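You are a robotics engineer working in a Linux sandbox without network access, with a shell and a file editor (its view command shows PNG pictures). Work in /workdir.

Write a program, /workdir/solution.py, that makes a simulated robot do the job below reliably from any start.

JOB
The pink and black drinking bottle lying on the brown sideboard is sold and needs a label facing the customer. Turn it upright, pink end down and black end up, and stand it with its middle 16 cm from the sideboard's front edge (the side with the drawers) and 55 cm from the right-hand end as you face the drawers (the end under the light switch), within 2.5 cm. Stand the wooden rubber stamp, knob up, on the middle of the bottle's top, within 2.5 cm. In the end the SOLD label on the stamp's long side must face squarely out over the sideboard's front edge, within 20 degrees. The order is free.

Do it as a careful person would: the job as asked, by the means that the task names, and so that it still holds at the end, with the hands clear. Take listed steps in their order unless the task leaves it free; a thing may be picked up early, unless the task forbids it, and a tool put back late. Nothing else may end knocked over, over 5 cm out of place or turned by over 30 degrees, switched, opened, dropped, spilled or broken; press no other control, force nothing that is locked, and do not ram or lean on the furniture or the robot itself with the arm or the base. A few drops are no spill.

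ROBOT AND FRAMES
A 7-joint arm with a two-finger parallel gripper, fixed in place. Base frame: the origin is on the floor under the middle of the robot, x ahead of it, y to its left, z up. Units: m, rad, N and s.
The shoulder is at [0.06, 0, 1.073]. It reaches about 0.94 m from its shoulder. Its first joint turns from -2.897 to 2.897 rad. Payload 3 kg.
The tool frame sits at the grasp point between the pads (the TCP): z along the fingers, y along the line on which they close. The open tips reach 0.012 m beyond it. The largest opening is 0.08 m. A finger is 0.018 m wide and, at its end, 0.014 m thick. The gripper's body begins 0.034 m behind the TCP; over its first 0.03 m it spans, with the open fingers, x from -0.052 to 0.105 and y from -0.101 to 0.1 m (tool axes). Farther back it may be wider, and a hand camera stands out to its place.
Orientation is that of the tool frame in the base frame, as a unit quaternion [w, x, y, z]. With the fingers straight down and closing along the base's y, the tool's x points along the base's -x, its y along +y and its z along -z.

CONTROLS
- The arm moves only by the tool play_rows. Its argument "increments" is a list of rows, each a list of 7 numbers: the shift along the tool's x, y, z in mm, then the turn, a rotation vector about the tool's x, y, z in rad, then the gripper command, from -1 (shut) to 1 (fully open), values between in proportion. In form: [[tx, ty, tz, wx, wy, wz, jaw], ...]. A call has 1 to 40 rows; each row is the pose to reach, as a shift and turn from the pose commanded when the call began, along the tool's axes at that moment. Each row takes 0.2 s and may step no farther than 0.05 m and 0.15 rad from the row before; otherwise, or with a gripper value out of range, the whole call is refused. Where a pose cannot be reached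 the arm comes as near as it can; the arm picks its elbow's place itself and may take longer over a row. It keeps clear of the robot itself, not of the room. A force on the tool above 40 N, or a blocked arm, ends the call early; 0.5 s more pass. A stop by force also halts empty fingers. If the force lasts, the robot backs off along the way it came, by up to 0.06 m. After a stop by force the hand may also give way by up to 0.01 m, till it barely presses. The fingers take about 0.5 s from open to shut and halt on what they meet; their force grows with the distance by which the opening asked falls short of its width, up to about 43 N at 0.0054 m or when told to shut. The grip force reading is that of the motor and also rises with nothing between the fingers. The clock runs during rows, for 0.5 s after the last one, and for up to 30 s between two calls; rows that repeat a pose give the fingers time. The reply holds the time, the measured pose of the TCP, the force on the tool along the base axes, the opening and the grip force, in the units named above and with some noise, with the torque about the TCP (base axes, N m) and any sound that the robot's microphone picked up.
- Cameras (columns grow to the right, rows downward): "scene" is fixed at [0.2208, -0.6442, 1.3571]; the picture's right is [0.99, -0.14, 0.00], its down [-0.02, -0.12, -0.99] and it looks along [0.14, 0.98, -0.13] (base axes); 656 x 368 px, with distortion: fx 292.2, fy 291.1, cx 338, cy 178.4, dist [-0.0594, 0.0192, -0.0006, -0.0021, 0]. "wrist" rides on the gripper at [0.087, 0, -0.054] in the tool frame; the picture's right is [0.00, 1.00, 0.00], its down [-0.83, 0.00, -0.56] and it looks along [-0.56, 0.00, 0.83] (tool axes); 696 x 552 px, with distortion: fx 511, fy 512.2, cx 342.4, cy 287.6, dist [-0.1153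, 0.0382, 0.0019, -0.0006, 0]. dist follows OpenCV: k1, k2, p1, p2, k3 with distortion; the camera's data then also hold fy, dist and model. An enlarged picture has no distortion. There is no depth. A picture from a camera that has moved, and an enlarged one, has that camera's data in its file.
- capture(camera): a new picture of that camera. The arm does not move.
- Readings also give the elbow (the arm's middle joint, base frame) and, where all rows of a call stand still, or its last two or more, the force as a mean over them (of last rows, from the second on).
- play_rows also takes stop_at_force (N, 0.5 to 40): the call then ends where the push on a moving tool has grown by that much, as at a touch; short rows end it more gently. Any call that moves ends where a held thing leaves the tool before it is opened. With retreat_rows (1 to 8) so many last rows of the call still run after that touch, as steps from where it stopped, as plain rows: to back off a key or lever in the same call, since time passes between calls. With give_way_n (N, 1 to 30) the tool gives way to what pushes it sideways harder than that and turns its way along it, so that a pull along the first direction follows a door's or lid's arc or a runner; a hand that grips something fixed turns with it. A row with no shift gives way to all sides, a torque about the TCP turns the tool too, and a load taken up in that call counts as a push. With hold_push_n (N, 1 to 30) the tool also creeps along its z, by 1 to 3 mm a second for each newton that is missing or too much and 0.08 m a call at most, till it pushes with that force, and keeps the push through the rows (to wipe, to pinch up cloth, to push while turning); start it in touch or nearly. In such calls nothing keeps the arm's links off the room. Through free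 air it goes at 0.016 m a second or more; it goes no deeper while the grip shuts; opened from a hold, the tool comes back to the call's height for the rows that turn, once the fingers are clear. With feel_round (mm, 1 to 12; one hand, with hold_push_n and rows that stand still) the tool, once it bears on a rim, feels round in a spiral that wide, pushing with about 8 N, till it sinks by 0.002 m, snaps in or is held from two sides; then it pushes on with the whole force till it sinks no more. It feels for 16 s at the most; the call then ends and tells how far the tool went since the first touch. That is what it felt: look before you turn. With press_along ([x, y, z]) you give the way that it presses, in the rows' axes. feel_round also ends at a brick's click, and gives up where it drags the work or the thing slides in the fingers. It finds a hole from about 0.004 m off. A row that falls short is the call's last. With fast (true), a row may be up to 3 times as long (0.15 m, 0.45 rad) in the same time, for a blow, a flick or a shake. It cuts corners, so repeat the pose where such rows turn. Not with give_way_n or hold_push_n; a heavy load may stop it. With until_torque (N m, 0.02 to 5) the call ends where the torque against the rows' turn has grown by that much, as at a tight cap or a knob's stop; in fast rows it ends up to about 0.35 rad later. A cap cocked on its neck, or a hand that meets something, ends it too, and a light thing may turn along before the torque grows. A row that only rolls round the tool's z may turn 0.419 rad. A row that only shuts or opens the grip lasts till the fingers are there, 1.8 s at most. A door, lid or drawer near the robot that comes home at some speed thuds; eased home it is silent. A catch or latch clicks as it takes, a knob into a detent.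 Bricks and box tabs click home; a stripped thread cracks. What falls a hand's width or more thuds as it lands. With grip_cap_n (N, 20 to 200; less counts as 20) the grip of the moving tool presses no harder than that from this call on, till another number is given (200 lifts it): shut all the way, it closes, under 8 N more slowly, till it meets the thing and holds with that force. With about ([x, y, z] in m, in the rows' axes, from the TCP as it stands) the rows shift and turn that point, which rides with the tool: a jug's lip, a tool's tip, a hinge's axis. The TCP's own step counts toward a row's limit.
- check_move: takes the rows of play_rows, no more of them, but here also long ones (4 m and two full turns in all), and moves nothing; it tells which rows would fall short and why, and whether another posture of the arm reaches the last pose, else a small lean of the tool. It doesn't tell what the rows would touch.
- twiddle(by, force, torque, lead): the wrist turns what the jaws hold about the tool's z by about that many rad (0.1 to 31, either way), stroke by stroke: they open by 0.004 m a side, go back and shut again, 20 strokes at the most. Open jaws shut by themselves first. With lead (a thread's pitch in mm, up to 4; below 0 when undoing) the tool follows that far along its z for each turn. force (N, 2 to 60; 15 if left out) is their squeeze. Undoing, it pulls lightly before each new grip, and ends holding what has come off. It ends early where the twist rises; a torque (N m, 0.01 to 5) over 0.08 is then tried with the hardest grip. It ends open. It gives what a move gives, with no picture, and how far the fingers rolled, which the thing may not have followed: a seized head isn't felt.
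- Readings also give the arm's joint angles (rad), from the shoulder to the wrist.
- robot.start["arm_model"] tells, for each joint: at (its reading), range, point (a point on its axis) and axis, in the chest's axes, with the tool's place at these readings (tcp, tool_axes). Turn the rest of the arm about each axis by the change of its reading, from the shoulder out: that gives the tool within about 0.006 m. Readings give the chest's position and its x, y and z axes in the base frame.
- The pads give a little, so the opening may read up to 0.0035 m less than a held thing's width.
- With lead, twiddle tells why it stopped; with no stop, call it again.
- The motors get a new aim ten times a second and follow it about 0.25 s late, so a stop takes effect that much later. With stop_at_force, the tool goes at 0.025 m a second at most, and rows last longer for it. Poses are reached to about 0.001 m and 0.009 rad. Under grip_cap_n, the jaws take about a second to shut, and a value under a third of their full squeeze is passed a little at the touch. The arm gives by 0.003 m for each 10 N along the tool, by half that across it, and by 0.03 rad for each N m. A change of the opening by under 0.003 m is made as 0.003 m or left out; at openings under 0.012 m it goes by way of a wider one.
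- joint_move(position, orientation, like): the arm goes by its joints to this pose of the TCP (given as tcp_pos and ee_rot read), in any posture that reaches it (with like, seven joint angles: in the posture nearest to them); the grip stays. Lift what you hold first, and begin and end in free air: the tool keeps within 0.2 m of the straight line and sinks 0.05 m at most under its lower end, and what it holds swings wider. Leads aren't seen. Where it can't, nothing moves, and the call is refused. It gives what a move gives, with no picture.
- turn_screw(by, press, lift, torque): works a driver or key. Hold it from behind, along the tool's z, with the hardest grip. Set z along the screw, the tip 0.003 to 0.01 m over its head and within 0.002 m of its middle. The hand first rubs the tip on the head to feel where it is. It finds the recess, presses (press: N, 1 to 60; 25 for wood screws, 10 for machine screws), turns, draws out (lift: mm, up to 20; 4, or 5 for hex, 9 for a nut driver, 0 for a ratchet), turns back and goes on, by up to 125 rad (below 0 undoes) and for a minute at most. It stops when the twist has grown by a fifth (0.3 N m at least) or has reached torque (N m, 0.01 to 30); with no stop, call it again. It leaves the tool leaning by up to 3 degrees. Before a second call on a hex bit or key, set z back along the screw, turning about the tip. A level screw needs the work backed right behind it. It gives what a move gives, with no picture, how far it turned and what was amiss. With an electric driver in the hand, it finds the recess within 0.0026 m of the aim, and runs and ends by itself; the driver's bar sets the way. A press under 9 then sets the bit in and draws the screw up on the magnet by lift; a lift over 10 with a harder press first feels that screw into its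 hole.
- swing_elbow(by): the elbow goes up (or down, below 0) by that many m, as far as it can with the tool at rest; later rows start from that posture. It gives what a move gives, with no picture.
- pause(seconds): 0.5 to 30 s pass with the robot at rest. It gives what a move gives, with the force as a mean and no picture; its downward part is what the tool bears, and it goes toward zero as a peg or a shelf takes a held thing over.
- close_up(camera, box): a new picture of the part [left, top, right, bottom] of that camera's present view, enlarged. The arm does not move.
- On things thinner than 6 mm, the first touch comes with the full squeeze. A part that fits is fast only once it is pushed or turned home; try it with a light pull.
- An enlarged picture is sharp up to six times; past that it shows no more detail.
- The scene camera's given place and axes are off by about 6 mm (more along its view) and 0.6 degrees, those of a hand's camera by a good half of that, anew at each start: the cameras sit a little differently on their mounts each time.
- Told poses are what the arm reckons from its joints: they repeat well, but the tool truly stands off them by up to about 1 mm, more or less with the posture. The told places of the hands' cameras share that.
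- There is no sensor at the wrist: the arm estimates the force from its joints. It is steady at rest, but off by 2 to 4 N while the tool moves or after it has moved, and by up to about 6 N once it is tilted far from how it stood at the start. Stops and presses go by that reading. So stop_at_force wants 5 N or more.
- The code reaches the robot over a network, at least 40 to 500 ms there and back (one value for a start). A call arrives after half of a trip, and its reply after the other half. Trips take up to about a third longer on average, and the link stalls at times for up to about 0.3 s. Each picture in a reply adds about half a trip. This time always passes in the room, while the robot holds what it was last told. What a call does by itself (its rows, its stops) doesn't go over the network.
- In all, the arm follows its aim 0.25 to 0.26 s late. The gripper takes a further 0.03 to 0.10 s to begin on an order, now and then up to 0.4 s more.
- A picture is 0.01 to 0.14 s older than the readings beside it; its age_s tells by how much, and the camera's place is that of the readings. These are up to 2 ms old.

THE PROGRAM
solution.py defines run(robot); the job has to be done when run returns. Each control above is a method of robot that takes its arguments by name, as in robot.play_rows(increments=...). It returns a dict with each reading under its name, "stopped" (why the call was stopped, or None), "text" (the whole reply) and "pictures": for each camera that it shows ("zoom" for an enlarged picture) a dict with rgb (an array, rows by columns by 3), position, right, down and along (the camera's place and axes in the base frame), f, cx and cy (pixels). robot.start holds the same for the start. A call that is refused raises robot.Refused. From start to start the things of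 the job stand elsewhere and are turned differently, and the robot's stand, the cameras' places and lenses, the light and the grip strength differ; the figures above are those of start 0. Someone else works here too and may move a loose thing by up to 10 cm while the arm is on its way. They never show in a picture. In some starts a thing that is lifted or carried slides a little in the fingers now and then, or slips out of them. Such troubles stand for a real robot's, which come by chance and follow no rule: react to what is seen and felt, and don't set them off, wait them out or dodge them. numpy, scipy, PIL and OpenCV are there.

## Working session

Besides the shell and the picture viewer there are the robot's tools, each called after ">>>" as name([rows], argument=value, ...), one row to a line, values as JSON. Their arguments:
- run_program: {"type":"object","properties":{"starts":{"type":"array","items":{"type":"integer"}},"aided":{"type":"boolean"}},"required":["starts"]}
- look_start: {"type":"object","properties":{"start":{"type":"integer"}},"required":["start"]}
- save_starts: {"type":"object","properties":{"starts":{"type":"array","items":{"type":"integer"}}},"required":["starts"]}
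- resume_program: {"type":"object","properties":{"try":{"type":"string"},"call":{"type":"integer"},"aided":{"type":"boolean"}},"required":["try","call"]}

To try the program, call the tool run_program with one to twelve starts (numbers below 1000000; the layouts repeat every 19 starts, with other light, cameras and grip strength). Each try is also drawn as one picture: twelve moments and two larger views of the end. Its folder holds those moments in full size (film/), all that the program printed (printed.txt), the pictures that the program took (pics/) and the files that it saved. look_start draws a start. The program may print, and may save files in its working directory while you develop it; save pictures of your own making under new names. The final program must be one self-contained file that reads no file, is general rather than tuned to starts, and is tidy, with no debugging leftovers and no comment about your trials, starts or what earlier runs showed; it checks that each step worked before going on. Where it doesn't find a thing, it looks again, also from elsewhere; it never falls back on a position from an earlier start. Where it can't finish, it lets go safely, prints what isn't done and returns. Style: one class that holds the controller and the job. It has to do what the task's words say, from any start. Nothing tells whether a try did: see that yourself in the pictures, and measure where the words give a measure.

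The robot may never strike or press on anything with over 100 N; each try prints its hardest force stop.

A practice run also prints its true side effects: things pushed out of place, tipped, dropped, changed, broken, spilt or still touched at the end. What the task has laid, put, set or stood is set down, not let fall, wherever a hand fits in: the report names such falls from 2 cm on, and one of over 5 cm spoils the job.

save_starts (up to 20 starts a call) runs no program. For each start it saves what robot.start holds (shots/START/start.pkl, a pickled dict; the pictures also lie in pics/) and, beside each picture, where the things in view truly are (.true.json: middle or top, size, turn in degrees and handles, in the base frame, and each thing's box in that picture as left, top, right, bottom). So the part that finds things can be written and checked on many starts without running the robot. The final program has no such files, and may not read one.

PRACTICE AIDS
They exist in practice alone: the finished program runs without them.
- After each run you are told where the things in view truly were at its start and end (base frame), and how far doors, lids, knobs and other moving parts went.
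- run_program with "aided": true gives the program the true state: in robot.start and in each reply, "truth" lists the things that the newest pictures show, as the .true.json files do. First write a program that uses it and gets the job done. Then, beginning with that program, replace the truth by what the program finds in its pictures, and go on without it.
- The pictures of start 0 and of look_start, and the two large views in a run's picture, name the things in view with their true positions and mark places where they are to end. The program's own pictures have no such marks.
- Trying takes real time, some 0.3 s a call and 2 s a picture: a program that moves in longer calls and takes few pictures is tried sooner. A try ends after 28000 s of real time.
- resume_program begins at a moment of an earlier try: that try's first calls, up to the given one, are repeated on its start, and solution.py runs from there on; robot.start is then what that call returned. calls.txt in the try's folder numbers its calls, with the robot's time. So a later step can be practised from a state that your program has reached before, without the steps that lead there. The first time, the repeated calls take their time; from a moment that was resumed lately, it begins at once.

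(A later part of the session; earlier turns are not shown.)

```bash
cd /workdir && wc -l dev.py && sed -n 1,400p dev.py
```

```text
1163 dev.py
"""Stand the pink and black bottle on the sideboard and set the SOLD stamp on top of it.

The hand camera measures the sideboard, maps what stands on it and fits shape models to the
bottle and the stamp. One pick-and-place routine moves either of them, and both are looked at
again after every move. Poses are 4 x 4 matrices in the base frame; units are m, rad and N.
"""
from itertools import combinations, product
from types import SimpleNamespace

import cv2
import numpy as np
from numpy.linalg import inv, norm
from scipy import ndimage
from scipy.optimize import least_squares, minimize
from scipy.spatial import cKDTree
from scipy.spatial.transform import Rotation

X, Y, Z = np.eye(3)
DEG = np.pi / 180


def frame(position=(0, 0, 0), turn=(0, 0, 0)):
    """The pose with this position and rotation vector."""
    pose = np.eye(4)
    pose[:3, :3] = cv2.Rodrigues(np.array(turn, float))[0]
    pose[:3, 3] = position
    return pose


def apply(pose, points):
    return np.asarray(points) @ pose[:3, :3].T + pose[:3, 3]


def turn_of(pose):
    return Rotation.from_matrix(pose[:3, :3]).as_rotvec()


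def angle(a, b):
    return np.arctan2(norm(np.cross(a, b)), np.dot(a, b))


def bearing(vector):
    return np.arctan2(vector[1], vector[0])


def heading(azimuth):
    return np.array([np.cos(azimuth), np.sin(azimuth), 0.0])


def raised(pose, height):
    return frame(height * Z) @ pose


def backed(tool, distance):
    return tool @ frame(-distance * Z)


def lathe(*profile):
    """Rings of points round the z axis, from (height, radius) pairs."""
    return np.array([height * Z + radius * heading(azimuth)
                     for height, radius in profile for azimuth in np.arange(0, 360, 15) * DEG])


def corners(low, high):
    return np.array(list(product(*zip(low, high))), float)


def holds(point, costs, roll=0):
    """Ways to grip a point, from {degrees between the fingers and the thing's axis: cost}.

    Unrolled, the fingers close across that axis; the hand may be either way round.
    """
    return [(np.array(point), slant * DEG, (roll + turn) * DEG, cost)
            for slant, cost in costs.items() for turn in ((0, 180) if slant else (0,))]


def cheapest(options, count):
    """The first few of the (cost, ...) options by cost, without the impossible ones."""
    return sorted((o for o in options if o[0] < np.inf), key=lambda o: o[0])[:count]


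# The job.
FROM_FRONT, FROM_RIGHT = 0.16, 0.55
PLACE_TOLERANCE, FACING_TOLERANCE, TILT_TOLERANCE = 0.016, 12 * DEG, 12 * DEG
MOST_MOVES, MOST_LOOKS = 24, 10

# The robot. A box is (low corner, high corner, radius by which it is rounded outward).
SHOULDER = np.array([0.06, 0.0, 1.073])
ARM_RADIUS, LEAST_ELBOW_BEND, JOINT_MARGIN = 0.075, 0.45, 0.12
JOINT_STIFFNESS = np.array([0, 0, 0.25, 0, 0.05, 0, 0.02])
JOINT_LEVER = np.array([0.7, 0.7, 0.5, 0.55, 0.25, 0.25, 0.13])
FINGERS_DOWN = np.diag([-1.0, 1.0, -1.0, 1.0])
LENS, LENS_PITCH = np.array([0.087, 0.0, -0.054]), 34 * DEG
FULL_OPENING, PALM = 0.08, 0.034
HAND_BOXES = [
    ((-0.014, -0.094, -0.102), (0.014, 0.094, -0.044), 0.010),    # body
    ((-0.047, -0.020, -0.078), (-0.020, 0.020, -0.044), 0.005),   # block on the body's back
    ((0.030, -0.008, -0.088), (0.106, 0.008, -0.052), 0.007),     # camera and its stalk
    ((-0.020, -0.070, -0.150), (0.020, 0.020, -0.120), 0.025),    # last link
    ((0.0, 0.0, -0.250), (0.0, 0.0, -0.190), 0.055),              # last joint
]
APPROACH, HOVER = 0.07, 0.03
TOUCH_FORCE = 7.0

# The things. z runs from the end that goes down; the label, on the first part, faces +y.
# parts: convex pieces with their colour, stacked along z.
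# rests: turns from upright to each way of lying.
PINK, BLACK, WOOD, PAPER = 1, 2, 3, 4
BOTTLE = SimpleNamespace(
    name="bottle", colour=PINK, height=0.15, colour_height=0.04, label=None,
    parts=[(PINK, lathe((0.0, 0.028), (0.0055, 0.0325), (0.017, 0.0358), (0.078, 0.0358))),
           (BLACK, lathe((0.078, 0.034), (0.14, 0.0352), (0.15, 0.029)))],
    boxes=[((-0.016, -0.016, 0.020), (0.016, 0.016, 0.130), 0.020)],
    rests=[0 * X, 90 * DEG * X, 180 * DEG * X],
    holds=(holds(0.124 * Z, {0: 0.0, 35: 0.3, 45: 0.0, 55: 0.3})
           + holds(0.075 * Z, {90: 0.5}) + holds(0.026 * Z, {125: 1.0, 135: 1.0, 180: 1.0})),
    opening=0.08, held_width=(0.060, 0.076))
STAMP = SimpleNamespace(
    name="stamp", colour=WOOD, height=0.078, colour_height=0.035,
    label=corners((-0.025, 0.015, 0.003), (0.025, 0.015, 0.013)),
    parts=[(WOOD, corners((-0.0305, -0.015, 0.003), (0.0305, 0.015, 0.0157))),
           (WOOD, lathe((0.0157, 0.0085), (0.036, 0.007))),
           (WOOD, lathe((0.036, 0.007), (0.057, 0.0155), (0.068, 0.0152), (0.078, 0.006))),
           (PINK, corners((-0.028, -0.013, 0.0), (0.028, 0.013, 0.003)))],
    boxes=[((-0.031, -0.016, 0.0), (0.031, 0.016, 0.017), 0.0),
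           ((0.0, 0.0, 0.020), (0.0, 0.0, 0.063), 0.0155)],
    rests=[0 * X, 90 * DEG * X, -90 * DEG * X, 106 * DEG * Y, -106 * DEG * Y],
    holds=(holds(0.052 * Z, {0: 0.0, 10: 0.15, 20: 0.4, 30: 0.8})
           + holds(0.057 * Z, {45: 1.2, 58: 1.2, 70: 1.2, 80: 1.4})
           + holds(0.054 * Z, {90: 1.6, 105: 1.8, 120: 1.8, 130: 2.0}) + holds(0.034 * Z, {90: 2.0})
           + holds((0.024, 0, 0.008), {90: 2.5}, 90) + holds((-0.024, 0, 0.008), {90: 2.5}, 90)),
    opening=0.05, held_width=(0.010, 0.036))


class BottleJob:
    """Drives the arm, finds the things and does the job."""

    def __init__(self, robot):
        self.robot = robot
        self.reading = robot.start
        self.arm = {key: np.array(value) for key, value in robot.start["arm_model"].items()}
        self.arm["range"][3, 0] = LEAST_ELBOW_BEND
        self.opening = FULL_OPENING
        self.mount = np.eye(4)            # the hand camera's true pose in its told one
        self.browns = [(0.27, -0.02, 4.1)]   # the top's redness, yellowness and lightness
        self.board = None                 # front right corner of the top; x right, y to the back
        self.depth = None                 # of the top, from its front edge to the wall
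        self.clutter = np.zeros((0, 3))   # points on whatever else stands on the top
        self.where = {}                   # each thing's pose, by name
        self.held = None                  # (thing, the tool's pose in its frame)
        self.trail = []                   # the postures passed since it was lifted
        self.failed_picks = []            # tool poses from which a move has gone wrong
        self.stamp_hemmed_in = False      # the stamp is to be moved before the bottle comes back

    # ------------------------------------------------------------------ the job

    def run(self):
        try:
            self.survey()
            self.work()
        except Exception as trouble:
            self.let_go()
            print(f"Not done: {'; '.join(self.faults()) or 'the last check'} ({trouble}).")
        self.withdraw()

    def work(self):
        for _ in range(MOST_MOVES):
            if not self.faults():
                return
            if not (self.set_stamp() if self.bottle_stands() else self.stand_bottle()):
                raise RuntimeError("there is no safe way to take hold of them")
            self.inspect(BOTTLE)
            self.inspect(STAMP)
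        if self.faults():
            raise RuntimeError("too many attempts")

    def goal(self):
        return self.board @ frame((-FROM_RIGHT, FROM_FRONT, 0))

    def facing_front(self, position):
        """The upright stamp's pose at this position, with its label to the front edge."""
        return frame(position, (bearing(self.board[:3, 0]) + np.pi) * Z)

    def upright(self, thing):
        return angle(self.where[thing.name][:3, 2], Z) < TILT_TOLERANCE

    def bottle_top(self):
        return self.middle(BOTTLE) + BOTTLE.height / 2 * Z

    def stamp_on_bottle(self):
        return self.middle(STAMP)[2] > self.board[2, 3] + BOTTLE.height

    def crowded(self):
        """Whether the two things are too close together for the hand to pass between them."""
        return norm((self.middle(STAMP) - self.middle(BOTTLE))[:2]) < 0.17

    def bottle_stands(self):
        return (self.upright(BOTTLE)
                and norm((self.middle(BOTTLE) - self.goal()[:3, 3])[:2]) < PLACE_TOLERANCE)

    def stamp_stands(self):
        pose = self.where[STAMP.name]
        return (self.upright(BOTTLE) and self.upright(STAMP)
                and norm(pose[:3, 3] - self.bottle_top()) < PLACE_TOLERANCE
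                and angle(pose[:3, 1], -self.board[:3, 1]) < FACING_TOLERANCE)

    def faults(self):
        faults = []
        if BOTTLE.name not in self.where or not self.bottle_stands():
            faults.append("the bottle does not stand at its place")
        if len(self.where) < 2 or not self.stamp_stands():
            faults.append("the stamp does not stand on the bottle with its label to the front")
        return faults

    def stand_bottle(self):
        """One move toward having the bottle upright at its place. False if there is none."""
        in_the_way = norm((self.outline(STAMP) - self.goal()[:3, 3])[:, :2], axis=1).min() < 0.05
        if in_the_way or self.stamp_hemmed_in or self.stamp_on_bottle() or not self.upright(STAMP):
            return self.clear_stamp()
        targets = [(self.goal() @ frame(turn=yaw * DEG * Z), 0.0) for yaw in range(0, 360, 15)]
        return (self.transfer(BOTTLE, targets) or self.rearrange(BOTTLE)
                or (self.crowded() and self.rearrange(STAMP)))

    def set_stamp(self):
        """One move toward having the stamp on the bottle. False if there is none."""
        targets = [(self.facing_front(self.bottle_top()), 0.0)]
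        return self.transfer(STAMP, targets) or self.clear_stamp()

    def clear_stamp(self):
        """Move the stamp to a free spot, or else the bottle if that keeps the hand from it."""
        self.stamp_hemmed_in = not self.rearrange(STAMP)
        if not self.stamp_hemmed_in:
            return True
        return ((self.crowded() or self.bottle_stands()) and not self.stamp_on_bottle()
                and self.rearrange(BOTTLE))

    def rearrange(self, thing):
        """Put a thing on a free spot, turned so that it is easier to take. False if it can't be."""
        spots, yaws = self.free_spots(thing), np.arange(-180, 180, 20) * DEG
        choices = [[(self.facing_front(spot) @ frame(turn=yaw * Z), 0.3 * abs(yaw)) for yaw in yaws]
                   for spot in spots]
        if not self.upright(thing):
            choices += [[(self.laid_down(thing, spot, yaw), 1.5 * abs(yaw)) for yaw in yaws]
                        for spot in spots]
        return any(self.transfer(thing, targets) for targets in choices)

    def laid_down(self, thing, spot, yaw):
        """The thing lying on a spot, on the same side as now; at no yaw, top end to the robot."""
        pose = self.where[thing.name].copy()
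        if abs(pose[2, 2]) > 0.7:
            pose = frame(turn=thing.rests[1])
        pose = frame(turn=(bearing(SHOULDER - spot) + yaw - bearing(pose[:3, 2])) * Z) @ pose
        pose[:3, 3] = spot - thing.height / 2 * pose[:3, 2]
        return self.settled(thing, pose, spot[2])

    def free_spots(self, thing):
        """A place with room around it on either side of the bottle's place, the nearer first."""
        to_be_taken = [self.goal()[:3, 3], self.middle(STAMP if thing is BOTTLE else BOTTLE)]
        others = np.vstack([self.obstacles(thing), to_be_taken + Z])
        needed = thing.height / 2 + 0.03 + np.minimum(others[:, 2] - self.board[2, 3], 0.1)

        def cost(spot):
            lacking = np.max(needed - norm((others - spot)[:, :2], axis=1))
            return norm(spot - self.middle(thing)) + 10 * max(0.0, lacking)

        grid = np.array(list(product(np.arange(0.12, 0.35, 0.02), (-0.05, -0.02, 0.01), [0])))
        sides = [apply(self.goal(), grid * (side, 1, 1)) for side in (-1, 1)]
        return sorted((min(spots, key=cost) for spots in sides), key=cost)

    # ------------------------------------------------------------------ picking and placing

    def transfer(self, thing, targets):
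        """Try to move a thing to one of the (pose, cost) targets; False if no plan exists."""
        plan = self.plan(thing, targets)
        if plan is None:
            return False
        pick = self.where[thing.name] @ plan.grasp
        if not (self.pick(thing, plan) and self.carry(thing, plan)):
            self.failed_picks.append(pick)
            self.let_go()
        return True

    def pick(self, thing, plan):
        self.set_opening(thing.opening)
        if not (self.follow(plan.approach) and self.still_there(thing)):
            return False
        tool = self.where[thing.name] @ plan.grasp
        self.move(backed(tool, APPROACH))
        self.move(tool, touch=TOUCH_FORCE + 1)
        if norm(self.tool()[:3, 3] - tool[:3, 3]) < 0.005 and self.still_there(thing):
            self.set_opening(0.0)
            self.held, self.trail = (thing, plan.grasp), []
            if thing.held_width[0] < self.reading["grip_width"] < thing.held_width[1]:
                return True
        self.release(thing)
        return False

    def carry(self, thing, plan):
        self.move(raised(self.tool(), HOVER), step=0.01)
        self.trail.append(self.joints())
        path = self.route(self.joints(), plan.carry[-1], self.obstacles(thing), self.held)
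        return self.follow(path or plan.carry) and self.set_down(plan.target)

    def set_down(self, target):
        """Square the held thing up over its target, lower it till it touches and release it."""
        thing = self.held[0]
        picture = self.capture()
        self.measure_hold(picture)
        if target[2, 3] > self.board[2, 3] + BOTTLE.height / 2:
            if not self.still_there(BOTTLE, picture):
                return False
        tool = target @ self.held[1]
        if self.crowding(tool, thing) == np.inf or not self.move(raised(tool, HOVER), step=0.008):
            return False
        for force in (TOUCH_FORCE, TOUCH_FORCE + 3):
            free = self.move(raised(tool, -0.03), touch=force, step=0.003)
            too_high = self.tool()[2, 3] - tool[2, 3]
            if free or not self.holding() or too_high < 0.008:
                break
        if free or not self.holding() or too_high > 0.022:
            return False
        self.where[thing.name] = target
        self.release(thing)
        return True

    def holding(self):
        return self.held is not None and self.reading["grip_width"] > 0.006

    def release(self, thing):
        self.held = None
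        self.set_opening(thing.opening)
        self.move(backed(self.tool(), 0.04), touch=TOUCH_FORCE + 3)
        self.move(backed(self.tool(), APPROACH - 0.04))

    def let_go(self):
        """Set whatever is still held down where it was taken from, and open the hand."""
        if self.held is None:
            return
        thing, grasp = self.held
        if self.holding() and self.trail:
            self.move(self.skeleton(self.trail)[0][-1], step=0.008)
            self.follow(self.trail[::-1])
        if self.holding():
            self.move(raised(self.tool(), self.board[2, 3] - self.tool()[2, 3]), touch=TOUCH_FORCE)
        self.where[thing.name] = self.settled(thing, self.tool() @ inv(grasp), self.board[2, 3])
        self.release(thing)

    def withdraw(self):
        """Take the hand away from the things, toward the robot."""
        if self.depth is not None:
            self.travel(self.lookout(bearing(self.goal()[:3, 3] - SHOULDER), 0.2))

    # ------------------------------------------------------------------ planning

    def plan(self, thing, targets):
        """The cheapest grasp and target that are clear of everything and within reach."""
        pose, others = self.where[thing.name], self.obstacles(thing)
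        grasps = cheapest(((cost + self.crowding(pose @ grasp, thing), grasp)
                           for grasp, cost in self.grasps(thing)), 250)
        picks, strains = self.postures([pose @ grasp for _, grasp in grasps], self.joints())
        options = cheapest(((cost + strain + extra, grasp, target, pick)
                            for (cost, grasp), pick, strain in zip(grasps, picks, strains)
                            for target, extra in targets if (target @ grasp)[2, 2] < -0.1), 900)
        places, strains = self.postures([target @ grasp for _, grasp, target, _ in options],
                                        [pick for *_, pick in options])
        options = cheapest(((cost + strain + self.crowding(target @ grasp, thing),
                             grasp, target, pick, place)
                            for (cost, grasp, target, pick), place, strain
                            in zip(options, places, strains) if strain < np.inf), 30)
        for _, grasp, target, pick, place in options:
            (ready, lifted, over, _), strains = self.solve(
                [backed(pose @ grasp, APPROACH), raised(pose @ grasp, HOVER),
                 raised(target @ grasp, HOVER), backed(target @ grasp, APPROACH)],
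                [pick, pick, place, place])
            if strains.max() == np.inf or self.arm_room([pick, place], others).min() < 0.01:
                continue
            approach = self.route(self.joints(), ready, self.obstacles())
            carry = approach and self.route(lifted, over, others, (thing, grasp))
            if carry:
                return SimpleNamespace(grasp=grasp, target=target, approach=approach, carry=carry)
        return None

    def grasps(self, thing):
        """(The tool's pose in the thing's frame, cost), as deep as the palm and the top allow."""
        pose, surface = self.where[thing.name], self.outline(thing)
        hand = HAND_BOXES[1:] + self.finger_boxes(thing.opening)
        for (point, slant, roll, cost), spin in product(thing.holds, np.arange(0, 360, 15) * DEG):
            tool = pose @ self.hand_pose(point, bearing(-pose[2, :3]) + spin, slant, roll)
            if tool[2, 2] > -0.5 or abs(tool[2, 1]) > 0.55:
                continue
            points = apply(inv(tool), surface)
            palm_room = PALM + points[np.abs(points[:, 0]) < 0.024, 2].min(initial=0.0)
            tips = apply(tool, self.finger_corners(thing.opening))
            top_room = (tips[:, 2].min() - self.board[2, 3] - 0.003) / -tool[2, 2]
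            depth = min(0.005, palm_room, top_room)
            tool = backed(tool, -depth)
            if depth > -0.008 and self.gaps(tool, hand, surface, top=False).min() > 0.002:
                failures = sum(norm(turn_of(inv(pick) @ tool)) < 0.4 for pick in self.failed_picks)
                yield inv(pose) @ tool, cost + 4 * abs(tool[2, 1]) + 0.7 * failures
```

```bash
cd /workdir && sed -n 400,800p dev.py
```

```text
    def crowding(self, tool, thing):
        """A cost for the hand's nearness to its surroundings when it has this thing."""
        points = self.obstacles(thing)
        hand = np.minimum(self.gaps(tool, HAND_BOXES, points),
                          self.gaps(backed(tool, APPROACH / 2), HAND_BOXES, points))
        fingers = self.gaps(tool, self.finger_boxes(thing.opening), points, top=False)
        gaps = np.r_[hand, fingers]
        return np.inf if gaps.min() < 0.002 else 3 * np.sum(np.clip(1 - gaps / 0.035, 0, 1) ** 2)

    def gaps(self, pose, boxes, points, top=True):
        """Each box's distance from the nearest of the points, the wall and the sideboard's top."""
        local = apply(inv(pose), points[norm(points - pose[:3, 3], axis=1) < 0.33])
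        on_board = inv(self.board) @ pose
        gaps = []
        for low, high, radius in boxes:
            outside = local - np.clip(local, low, high)
            box = apply(on_board, corners(low, high))
            gaps.append(min(np.sqrt(np.einsum("ij,ij->i", outside, outside).min(initial=1.0)),
                            self.depth - box[:, 1].max(),
                            box[:, 2].min() if top else 1.0) - radius)
        return np.array(gaps)

    def arm_room(self, postures, points):
        """For each posture, the distance of the wrist and forearm from the points and the top."""
        joints = self.skeleton(postures)[1]
        elbows, wrists = joints[:, 3], joints[:, 5]
        balls = np.array([wrists + share * (elbows - wrists) for share in (0, 0.25, 0.5, 1)])
        gaps = np.minimum(cKDTree(points).query(balls)[0], balls[..., 2] - self.board[2, 3])
        return gaps.min(axis=0) - ARM_RADIUS

    def route(self, start, end, points, load=None):
        """A clear way between two postures, as a list of postures; None if there is none."""
        thing, grasp = load or (None, None)

        def room(tool):
            gap = self.gaps(tool, HAND_BOXES + self.finger_boxes(FULL_OPENING), points).min()
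            if load:
                from_edge = apply(inv(self.board), tool[:3, 3])[1] - 0.03
                gap = min(gap, from_edge, self.gaps(tool @ inv(grasp), thing.boxes, points).min())
            return gap

        def allowed(tool):
            near_ends = [gap - 0.003 + 0.1 * norm(tool[:3, 3] - pose[:3, 3]) for pose, gap in ends]
            return room(tool) >= min(0.025, *near_ends)

        def fall_risk(path):
            """Lowest for a way that keeps the load low and away from the front edge."""
            poses = inv(self.board) @ self.skeleton(self.between(start, path, step))[0] @ inv(grasp)
            _, inward, height = (poses[:, :3, 3] + thing.height / 2 * poses[:, :3, 2]).T
            return np.sum(height + 5 * np.exp(-(inward / (0.02 + 0.45 * height)) ** 2))

        step = 0.02 / JOINT_LEVER
        first, last = self.skeleton([start, end])[0]
        ends = [(first, room(first)), (last, room(last))]
        detours = self.detours(first, last, load)
        paths = [[end]] + [[*vias, end] for vias
                           in self.solve(detours, [start, end] * len(detours))[0].reshape(-1, 2, 7)]
        for path in sorted(paths, key=fall_risk) if load else paths:
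            postures = self.between(start, path, step)
            arm_room = self.arm_room(np.vstack([start, postures]), points)
            if (arm_room.min() >= min(0.025, arm_room[0] - 0.005, arm_room[-1] - 0.005)
                    and all(map(allowed, self.skeleton(postures)[0]))):
                return path
        return None

    def detours(self, first, last, load):
        """Pairs of poses by way of which the tool might get from one pose to another."""
        back = (first - last)[:3, 3] * (1, 1, 0)
        detours = [(first, frame(back * 0.11 / max(norm(back), 0.11)) @ last)]
        for lift in [0, 0.03, 0.06, 0.1] + ([] if load else [0.15, 0.2, 0.3]):
            height = max(first[2, 3], last[2, 3]) + lift
            detours.append([raised(tool, height - tool[2, 3]) for tool in (first, last)])
        if load and last[2, 3] > first[2, 3] + 0.1:
            for side, distance, turned in product((-1, 1), (0.11, 0.14, 0.17, 0.2), (first, last)):
                beside = frame(self.board[:3, :2] @ (side * distance, 0.02)) @ last
                below = turned.copy()
                below[:3, 3] = (*beside[:2, 3], first[2, 3] + 0.02)
                detours.append((below, beside))
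        return detours

    def obstacles(self, without=None):
        return np.vstack([self.clutter] + [self.outline(thing) for thing in (BOTTLE, STAMP)
                                           if thing is not without and thing.name in self.where])

    def outline(self, thing):
        """Points that cover a thing where it now is."""
        points = []
        for _, part in thing.parts:
            middle = part[:, 2].mean()
            points += [part] + [part * (1, 1, share) + (1 - share) * middle * Z
                                for share in (0.2, 0.6)]
        return apply(self.where[thing.name], np.vstack(points))

    def middle(self, thing):
        return apply(self.where[thing.name], thing.height / 2 * Z)

    @staticmethod
    def settled(thing, pose, level):
        """The pose moved up or down till the thing rests on a level."""
        base = [0 * Z] + [points for _, points in thing.parts]
        return raised(pose, level - apply(pose, np.vstack(base))[:, 2].min())

    @staticmethod
    def finger_boxes(opening):
        boxes = []
        for side in (-1, 1):
            tip = sorted((side * opening / 2, side * (opening / 2 + 0.014)))
            root = sorted((side * opening / 2, side * (opening / 2 + 0.028)))
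            boxes += [((-0.009, tip[0], -0.008), (0.009, tip[1], 0.012), 0.0),
                      ((-0.011, root[0], -PALM), (0.011, root[1], -0.008), 0.0)]
        return boxes

    def finger_corners(self, opening):
        return np.vstack([corners(low, high) for low, high, _ in self.finger_boxes(opening)])

    # ------------------------------------------------------------------ the arm's postures

    def skeleton(self, postures):
        """For rows of joint angles: the tool's poses, a point of each joint and its axis."""
        link = np.tile(frame(self.robot.start["chest position"]), (len(postures), 1, 1))
        points, axes = [], []
        changes = np.subtract(postures, self.arm["at"]).T
        for turns, point, axis in zip(changes, self.arm["point"], self.arm["axis"]):
            points.append(link[:, :3, :3] @ point + link[:, :3, 3])
            axes.append(link[:, :3, :3] @ axis)
            rotations = Rotation.from_rotvec(np.outer(turns, axis)).as_matrix()
            link[:, :3, :3] = link[:, :3, :3] @ rotations
            link[:, :3, 3] = points[-1] - link[:, :3, :3] @ point
        tool = frame(self.arm["tcp"], Rotation.from_matrix(self.arm["tool_axes"].T).as_rotvec())
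        return link @ tool, np.stack(points, axis=1), np.stack(axes, axis=1)

    def solve(self, tools, postures, ease=0.0):
        """Starting from these postures, the ones that reach the tool poses, and their strain.

        Strain grows toward the joints' ends and is infinite where a pose is out of reach. With
        ease, the arm's spare freedom is used to lessen it.
        """
        tools, postures = np.reshape(tools, (-1, 4, 4)), np.reshape(postures, (-1, 7))
        low, high = self.arm["range"].T
        for pull in [ease * 0.85 ** turn for turn in range(22) if ease] + [0.0] * 8:
            reached, points, axes = self.skeleton(postures)
            turns = Rotation.from_matrix(tools[:, :3, :3] @ reached[:, :3, :3].transpose(0, 2, 1))
            miss = np.c_[(tools - reached)[:, :3, 3], 0.3 * turns.as_rotvec()]
            rates = np.dstack([np.cross(axes, reached[:, None, :3, 3] - points), 0.3 * axes])
            below, above = 2 * np.exp((low - postures) / 0.18), 2 * np.exp((postures - high) / 0.18)
            bend = postures - (low + high) / 2
            strain = np.sum(JOINT_STIFFNESS * bend ** 2 + below + above, axis=1)
            slope = 2 * JOINT_STIFFNESS * bend + (above - below) / 0.18
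            damping = pull * (2 * JOINT_STIFFNESS + (above + below) / 0.18 ** 2 + 0.2) + 2e-4
            step = np.linalg.solve(rates @ rates.transpose(0, 2, 1) + damping[:, None] * np.eye(7),
                                   rates @ miss[..., None] - pull * slope[..., None])[..., 0]
            step /= np.maximum(1, np.abs(step).max(axis=1, keepdims=True) / 0.5)
            postures = np.clip(postures + step, low + JOINT_MARGIN, high - JOINT_MARGIN)
        return postures, np.where(norm(miss, axis=1) < 0.002, strain, np.inf)

    def postures(self, tools, near):
        """For each tool pose the best posture and its cost: its strain and the way from near."""
        if len(tools) == 0:
            return [], []
        wrists = list(product((-1.5, 0.0, 1.5), [0.8], (-2.4, 0.8)))
        guesses = [(bearing(tool[:3, 3] - SHOULDER), 0.3, 0.0, 1.8, *wrist)
                   for wrist in wrists for tool in tools]
        found, strains = self.solve(list(tools) * len(wrists), guesses, ease=0.02)
        found = found.reshape(len(wrists), -1, 7)
        costs = strains.reshape(len(wrists), -1) + 0.12 * np.abs(found - near).sum(axis=2)
        return found[costs.argmin(axis=0), np.arange(len(tools))], costs.min(axis=0)

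    @staticmethod
    def between(start, path, step):
        """Postures along a path, no joint turning by more than step from one to the next."""
        legs = [np.linspace(a, b, 2 + int(np.max(np.abs(b - a) / step)))[1:]
                for a, b in zip([start] + path, path) if b is path[-1] or norm(b - a) > 0.02]
        return np.vstack(legs)

    # ------------------------------------------------------------------ moving

    def joints(self):
        return np.array(self.reading["joint angles"])

    def tool(self):
        w, x, y, z = self.reading["ee_rot"]
        return frame(self.reading["tcp_pos"], Rotation.from_quat([x, y, z, w]).as_rotvec())

    @staticmethod
    def hand_pose(position, azimuth, tilt, roll=0.0):
        """Fingers tilted from straight down toward an azimuth; unrolled, the camera is below."""
        return (frame(position, azimuth * Z) @ frame(turn=-tilt * Y) @ frame(turn=roll * Z)
                @ FINGERS_DOWN)

    def camera_pose(self, lens, azimuth, pitch, roll=0.0):
        """The tool's pose that has the camera at lens, pitched from straight down to azimuth."""
        tilt = pitch + (LENS_PITCH if roll else -LENS_PITCH)
        return self.hand_pose(lens, azimuth, tilt, roll) @ frame(-LENS)

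    def lookout(self, azimuth, height):
        """A pose close to the robot and above its shoulder, looking outward and down."""
        return self.hand_pose(SHOULDER + 0.38 * heading(azimuth) + height * Z, azimuth, 10 * DEG)

    def move(self, tool, touch=None, step=0.02):
        """Go straight to a nearby pose, or up to a touch of a given force. True if it got there."""
        change = inv(self.tool()) @ tool
        whole = np.r_[1000 * change[:3, 3], turn_of(change)]
        if touch:
            step = min(step, 0.005)
        count = min(40, 1 + int(max(norm(change[:3, 3]), 0.2 * norm(whole[3:])) / step))
        rows = [[*(whole * row / count).tolist(), self.jaw()] for row in range(1, count + 1)]
        stop = {"stop_at_force": touch} if touch else {}
        self.reading = self.robot.play_rows(increments=rows, **stop)
        miss = inv(self.tool()) @ tool
        return (not self.reading["stopped"]
                and norm(miss[:3, 3]) < 0.007 and norm(turn_of(miss)) < 0.04)

    def follow(self, path):
        """Go through a list of postures. True if it got there and nothing was lost on the way."""
        postures = self.between(self.joints(), path, 0.6)
        for posture, tool in zip(postures, self.skeleton(postures)[0]):
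            if self.held and not self.holding():
                return False
            x, y, z, w = Rotation.from_matrix(tool[:3, :3]).as_quat().tolist()
            try:
                self.reading = self.robot.joint_move(
                    position=tool[:3, 3].tolist(), orientation=[w, x, y, z], like=posture.tolist())
            except self.robot.Refused:
                if not self.move(tool):
                    return False
            if self.reading["stopped"]:
                return False
            self.trail.append(posture)
        return not self.held or self.holding()

    def travel(self, tool):
        """Take the empty hand to a pose, past whatever is mapped. True if it got there."""
        (posture,), (cost,) = self.postures([tool], self.joints())
        if cost == np.inf:
            return False
        if self.depth is None:
            return self.follow([posture])
        path = self.route(self.joints(), posture, self.obstacles())
        return bool(path) and self.follow(path)

    def jaw(self):
        return 2 * self.opening / FULL_OPENING - 1

    def set_opening(self, opening):
        self.opening = opening
        self.reading = self.robot.play_rows(increments=[[0, 0, 0, 0, 0, 0, self.jaw()]])

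    # ------------------------------------------------------------------ pictures

    def capture(self):
        return self.develop(self.robot.capture(camera="wrist")["pictures"]["wrist"])

    def develop(self, shot):
        """Undistort a picture and rate each pixel from -1 to 1 for each of the things' colours."""
        matrix = np.array([[shot["f"], 0, shot["cx"]], [0, shot["fy"], shot["cy"]], [0, 0, 1.0]])
        rgb = cv2.undistort(np.asarray(shot["rgb"], np.float32), matrix, np.array(shot["dist"]))
        told = frame(shot["position"])
        told[:3, :3] = np.c_[shot["right"], shot["down"], shot["along"]]
        picture = SimpleNamespace(matrix=matrix, told=told, candidates={},
                                  grey=np.sqrt(rgb.mean(axis=2) / 255))

        picture.clear = np.ones(rgb.shape[:2], np.uint8)
        fingers = apply(self.tool(), self.finger_corners(self.reading["grip_width"]))
        for finger in np.split(self.project(picture, fingers), 2):
            cv2.fillConvexPoly(picture.clear, cv2.convexHull(np.int32(finger)), 0)
        picture.clear = cv2.erode(picture.clear, np.ones((41, 41), np.uint8))

        red, green, blue = cv2.split(np.log(cv2.GaussianBlur(rgb, (0, 0), 0.9) + 2))
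        redness, light = red - green, (red + green + blue) / 3
        yellowness = green - blue - 0.75 * redness
        top = np.median(self.browns, axis=0)
        brown = (np.abs(redness - top[0]) < 0.1) & (np.abs(yellowness - top[1]) < 0.07)
        if self.depth is None and brown.mean() > 0.05:
            top = [np.median(measure[brown]) for measure in (redness, yellowness, light)]
            self.browns.append(top)
        redness, yellowness, light = (measure - float(usual) for measure, usual
                                      in zip((redness, yellowness, light), top))
        wood = np.minimum((yellowness - 0.175 + 0.07 * light) / 0.04, (redness + 0.27) / 0.04)
        pink = np.minimum((-yellowness - 0.13) / 0.06, (redness + 0.25) / 0.06)
        black = np.minimum((-0.17 - redness - 0.2 * light) / 0.06, (redness + 0.55) / 0.06)
        not_wood = (wood < 0) * picture.clear
        picture.light, picture.yellowness = light, yellowness
        picture.votes = {PINK: np.clip(pink, -1, 1) * not_wood,
                         BLACK: 0.4 * np.clip(black, -1, 1) * not_wood,
                         WOOD: np.clip(wood, -1, 1) * picture.clear}
        if self.depth is not None:
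            self.blank_wall(picture)
        return picture

    def blank_wall(self, picture):
        """The wall has the colour of the stamp's wood: in front of it, that tells nothing."""
        eye = inv(self.board) @ self.camera(picture)
        a, b, c = np.cross(X, self.depth * Y - eye[:3, 3]) @ eye[:3, :3] @ inv(picture.matrix)
        rows, columns = np.indices(picture.clear.shape)
        picture.votes[WOOD][(a * columns + b * rows + c > -0.01) & (picture.votes[WOOD] > 0)] = 0

    def camera(self, picture):
        return picture.told @ self.mount

    def project(self, picture, points):
        image = apply(inv(self.camera(picture)), points) @ picture.matrix.T
        return image[:, :2] / np.maximum(image[:, 2:], 1e-3)

    def on_level(self, picture, pixels, level):
        """Where the pixels' lines of sight pass the given height."""
        camera = self.camera(picture)
        rays = np.c_[pixels, np.ones(len(pixels))] @ (camera[:3, :3] @ inv(picture.matrix)).T
        distances = (level - camera[2, 3]) / np.minimum(rays[:, 2], -1e-3)
        return camera[:3, 3] + rays * distances[:, None]

    def homography(self, picture, plane, cell):
        """From the cells of a grid on a pose's xy plane to a picture's pixels."""
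        return picture.matrix @ (inv(self.camera(picture)) @ plane)[:3, [0, 1, 3]] * (cell, cell, 1)

    def flatten(self, picture, image, plane, cell, size):
        """An image of a picture as seen square onto a plane, and where it shows anything."""
        homography = self.homography(picture, plane, cell)
        flags = cv2.INTER_LINEAR | cv2.WARP_INVERSE_MAP
        seen = cv2.warpPerspective(picture.clear * np.uint8(255), homography, size, flags=flags)
        return (cv2.warpPerspective(image, homography, size, flags=flags),
                cv2.erode(seen, np.ones((7, 7), np.uint8)) == 255)

    def blobs(self, picture, colour, least_area=200):
        """The middles of the largest patches of a colour."""
        mask = np.uint8(picture.votes[colour] > 0)
        mask = cv2.morphologyEx(mask, cv2.MORPH_OPEN, np.ones((3, 3)))
        _, _, stats, middles = cv2.connectedComponentsWithStats(mask)
        areas = stats[1:, cv2.CC_STAT_AREA]
        return [middles[1 + i] for i in np.argsort(-areas)[:5] if areas[i] > least_area]

    # ------------------------------------------------------------------ the sideboard

    def survey(self):
        """Measure the sideboard, map what stands on it and find both things."""
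        self.move(raised(self.tool(), max(0.0, SHOULDER[2] + 0.15 - self.tool()[2, 3])))
        pictures = []
        for leftmost in (15, 35, 25):
            azimuth = self.bottle_bearing() + leftmost * DEG
            for index in range(5):
                self.travel(self.lookout(azimuth - 20 * DEG * index, 0.28 + 0.1 * (index % 2)))
                pictures.append(self.capture())
            overhead = self.follow_front_edge(self.under_bottle(pictures))
            pictures += overhead
            if self.board is not None:
                break
        else:
            raise RuntimeError("the sideboard's front right corner is not to be seen")
        self.board[2, 3] = self.calibrate(pictures)
        self.board = self.front_edge(overhead, self.board, 0.03, np.arange(-2, 2.1, 0.2))[0]
        self.board = self.right_end(overhead, self.board, 0.03)[0]
        self.depth = self.wall_distance(pictures)
        self.clutter = self.map_clutter(pictures)
        for picture in overhead:
            self.blank_wall(picture)
        for thing in (BOTTLE, STAMP):
            if self.recognise(thing, overhead) < 0.3:
                self.search(thing)
            self.erase(thing)

    def bottle_bearing(self):
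        """Pan the camera till it shows the pink of the bottle."""
        first = np.clip(bearing(self.tool()[:3, 3] - SHOULDER), -60 * DEG, 60 * DEG)
        for offset in (0, 45, 90, -45, -90):
            self.travel(self.lookout(first + offset * DEG, 0.28))
            picture = self.capture()
            for blob in self.blobs(picture, PINK, 1000):
                return bearing(self.on_level(picture, [blob], SHOULDER[2] - 0.25)[0] - SHOULDER)
        raise RuntimeError("the bottle is nowhere to be seen")

    def under_bottle(self, pictures):
        """Roughly the point of the top on which the bottle lies."""
        level = self.calibrate(pictures)
        seen = [self.on_level(picture, [blob], level + 0.036)[0]
                for picture in pictures for blob in self.blobs(picture, PINK, 1000)[:1]]
        if not seen:
            raise RuntimeError("the bottle went out of sight")
        return np.median(seen, axis=0) - 0.036 * Z

    def calibrate(self, pictures):
        """Fit the camera's seat on the hand to details seen twice; gives the height of the top."""
        sift = cv2.SIFT_create(1500, contrastThreshold=0.01)
        found = []
        for picture in pictures:
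            keys, descriptors = sift.detectAndCompute(np.uint8(255 * picture.grey), picture.clear)
            rays = np.array([(*key.pt, 1.0) for key in keys]).reshape(-1, 3) @ inv(picture.matrix).T
            found.append((rays / norm(rays, axis=1, keepdims=True), descriptors))
        pairs = []
        for i, j in combinations([k for k, (rays, _) in enumerate(found) if len(rays) > 1], 2):
            for best, second in cv2.BFMatcher().knnMatch(found[i][1], found[j][1], k=2):
                if best.distance < 0.75 * second.distance:
                    pairs.append((i, j, found[i][0][best.queryIdx], found[j][0][best.trainIdx]))
        if len(pairs) < 30:
            raise RuntimeError("the pictures show too little to measure by")
        first, second, first_rays, second_rays = map(np.array, zip(*pairs))
        told = np.array([picture.told for picture in pictures])

        def meet(seat):
            """By how many pixels each pair of rays misses, and at what height it meets."""
            cameras = told @ frame(seat[:3], seat[3:])
            a = np.einsum("nij,nj->ni", cameras[first, :3, :3], first_rays)
```

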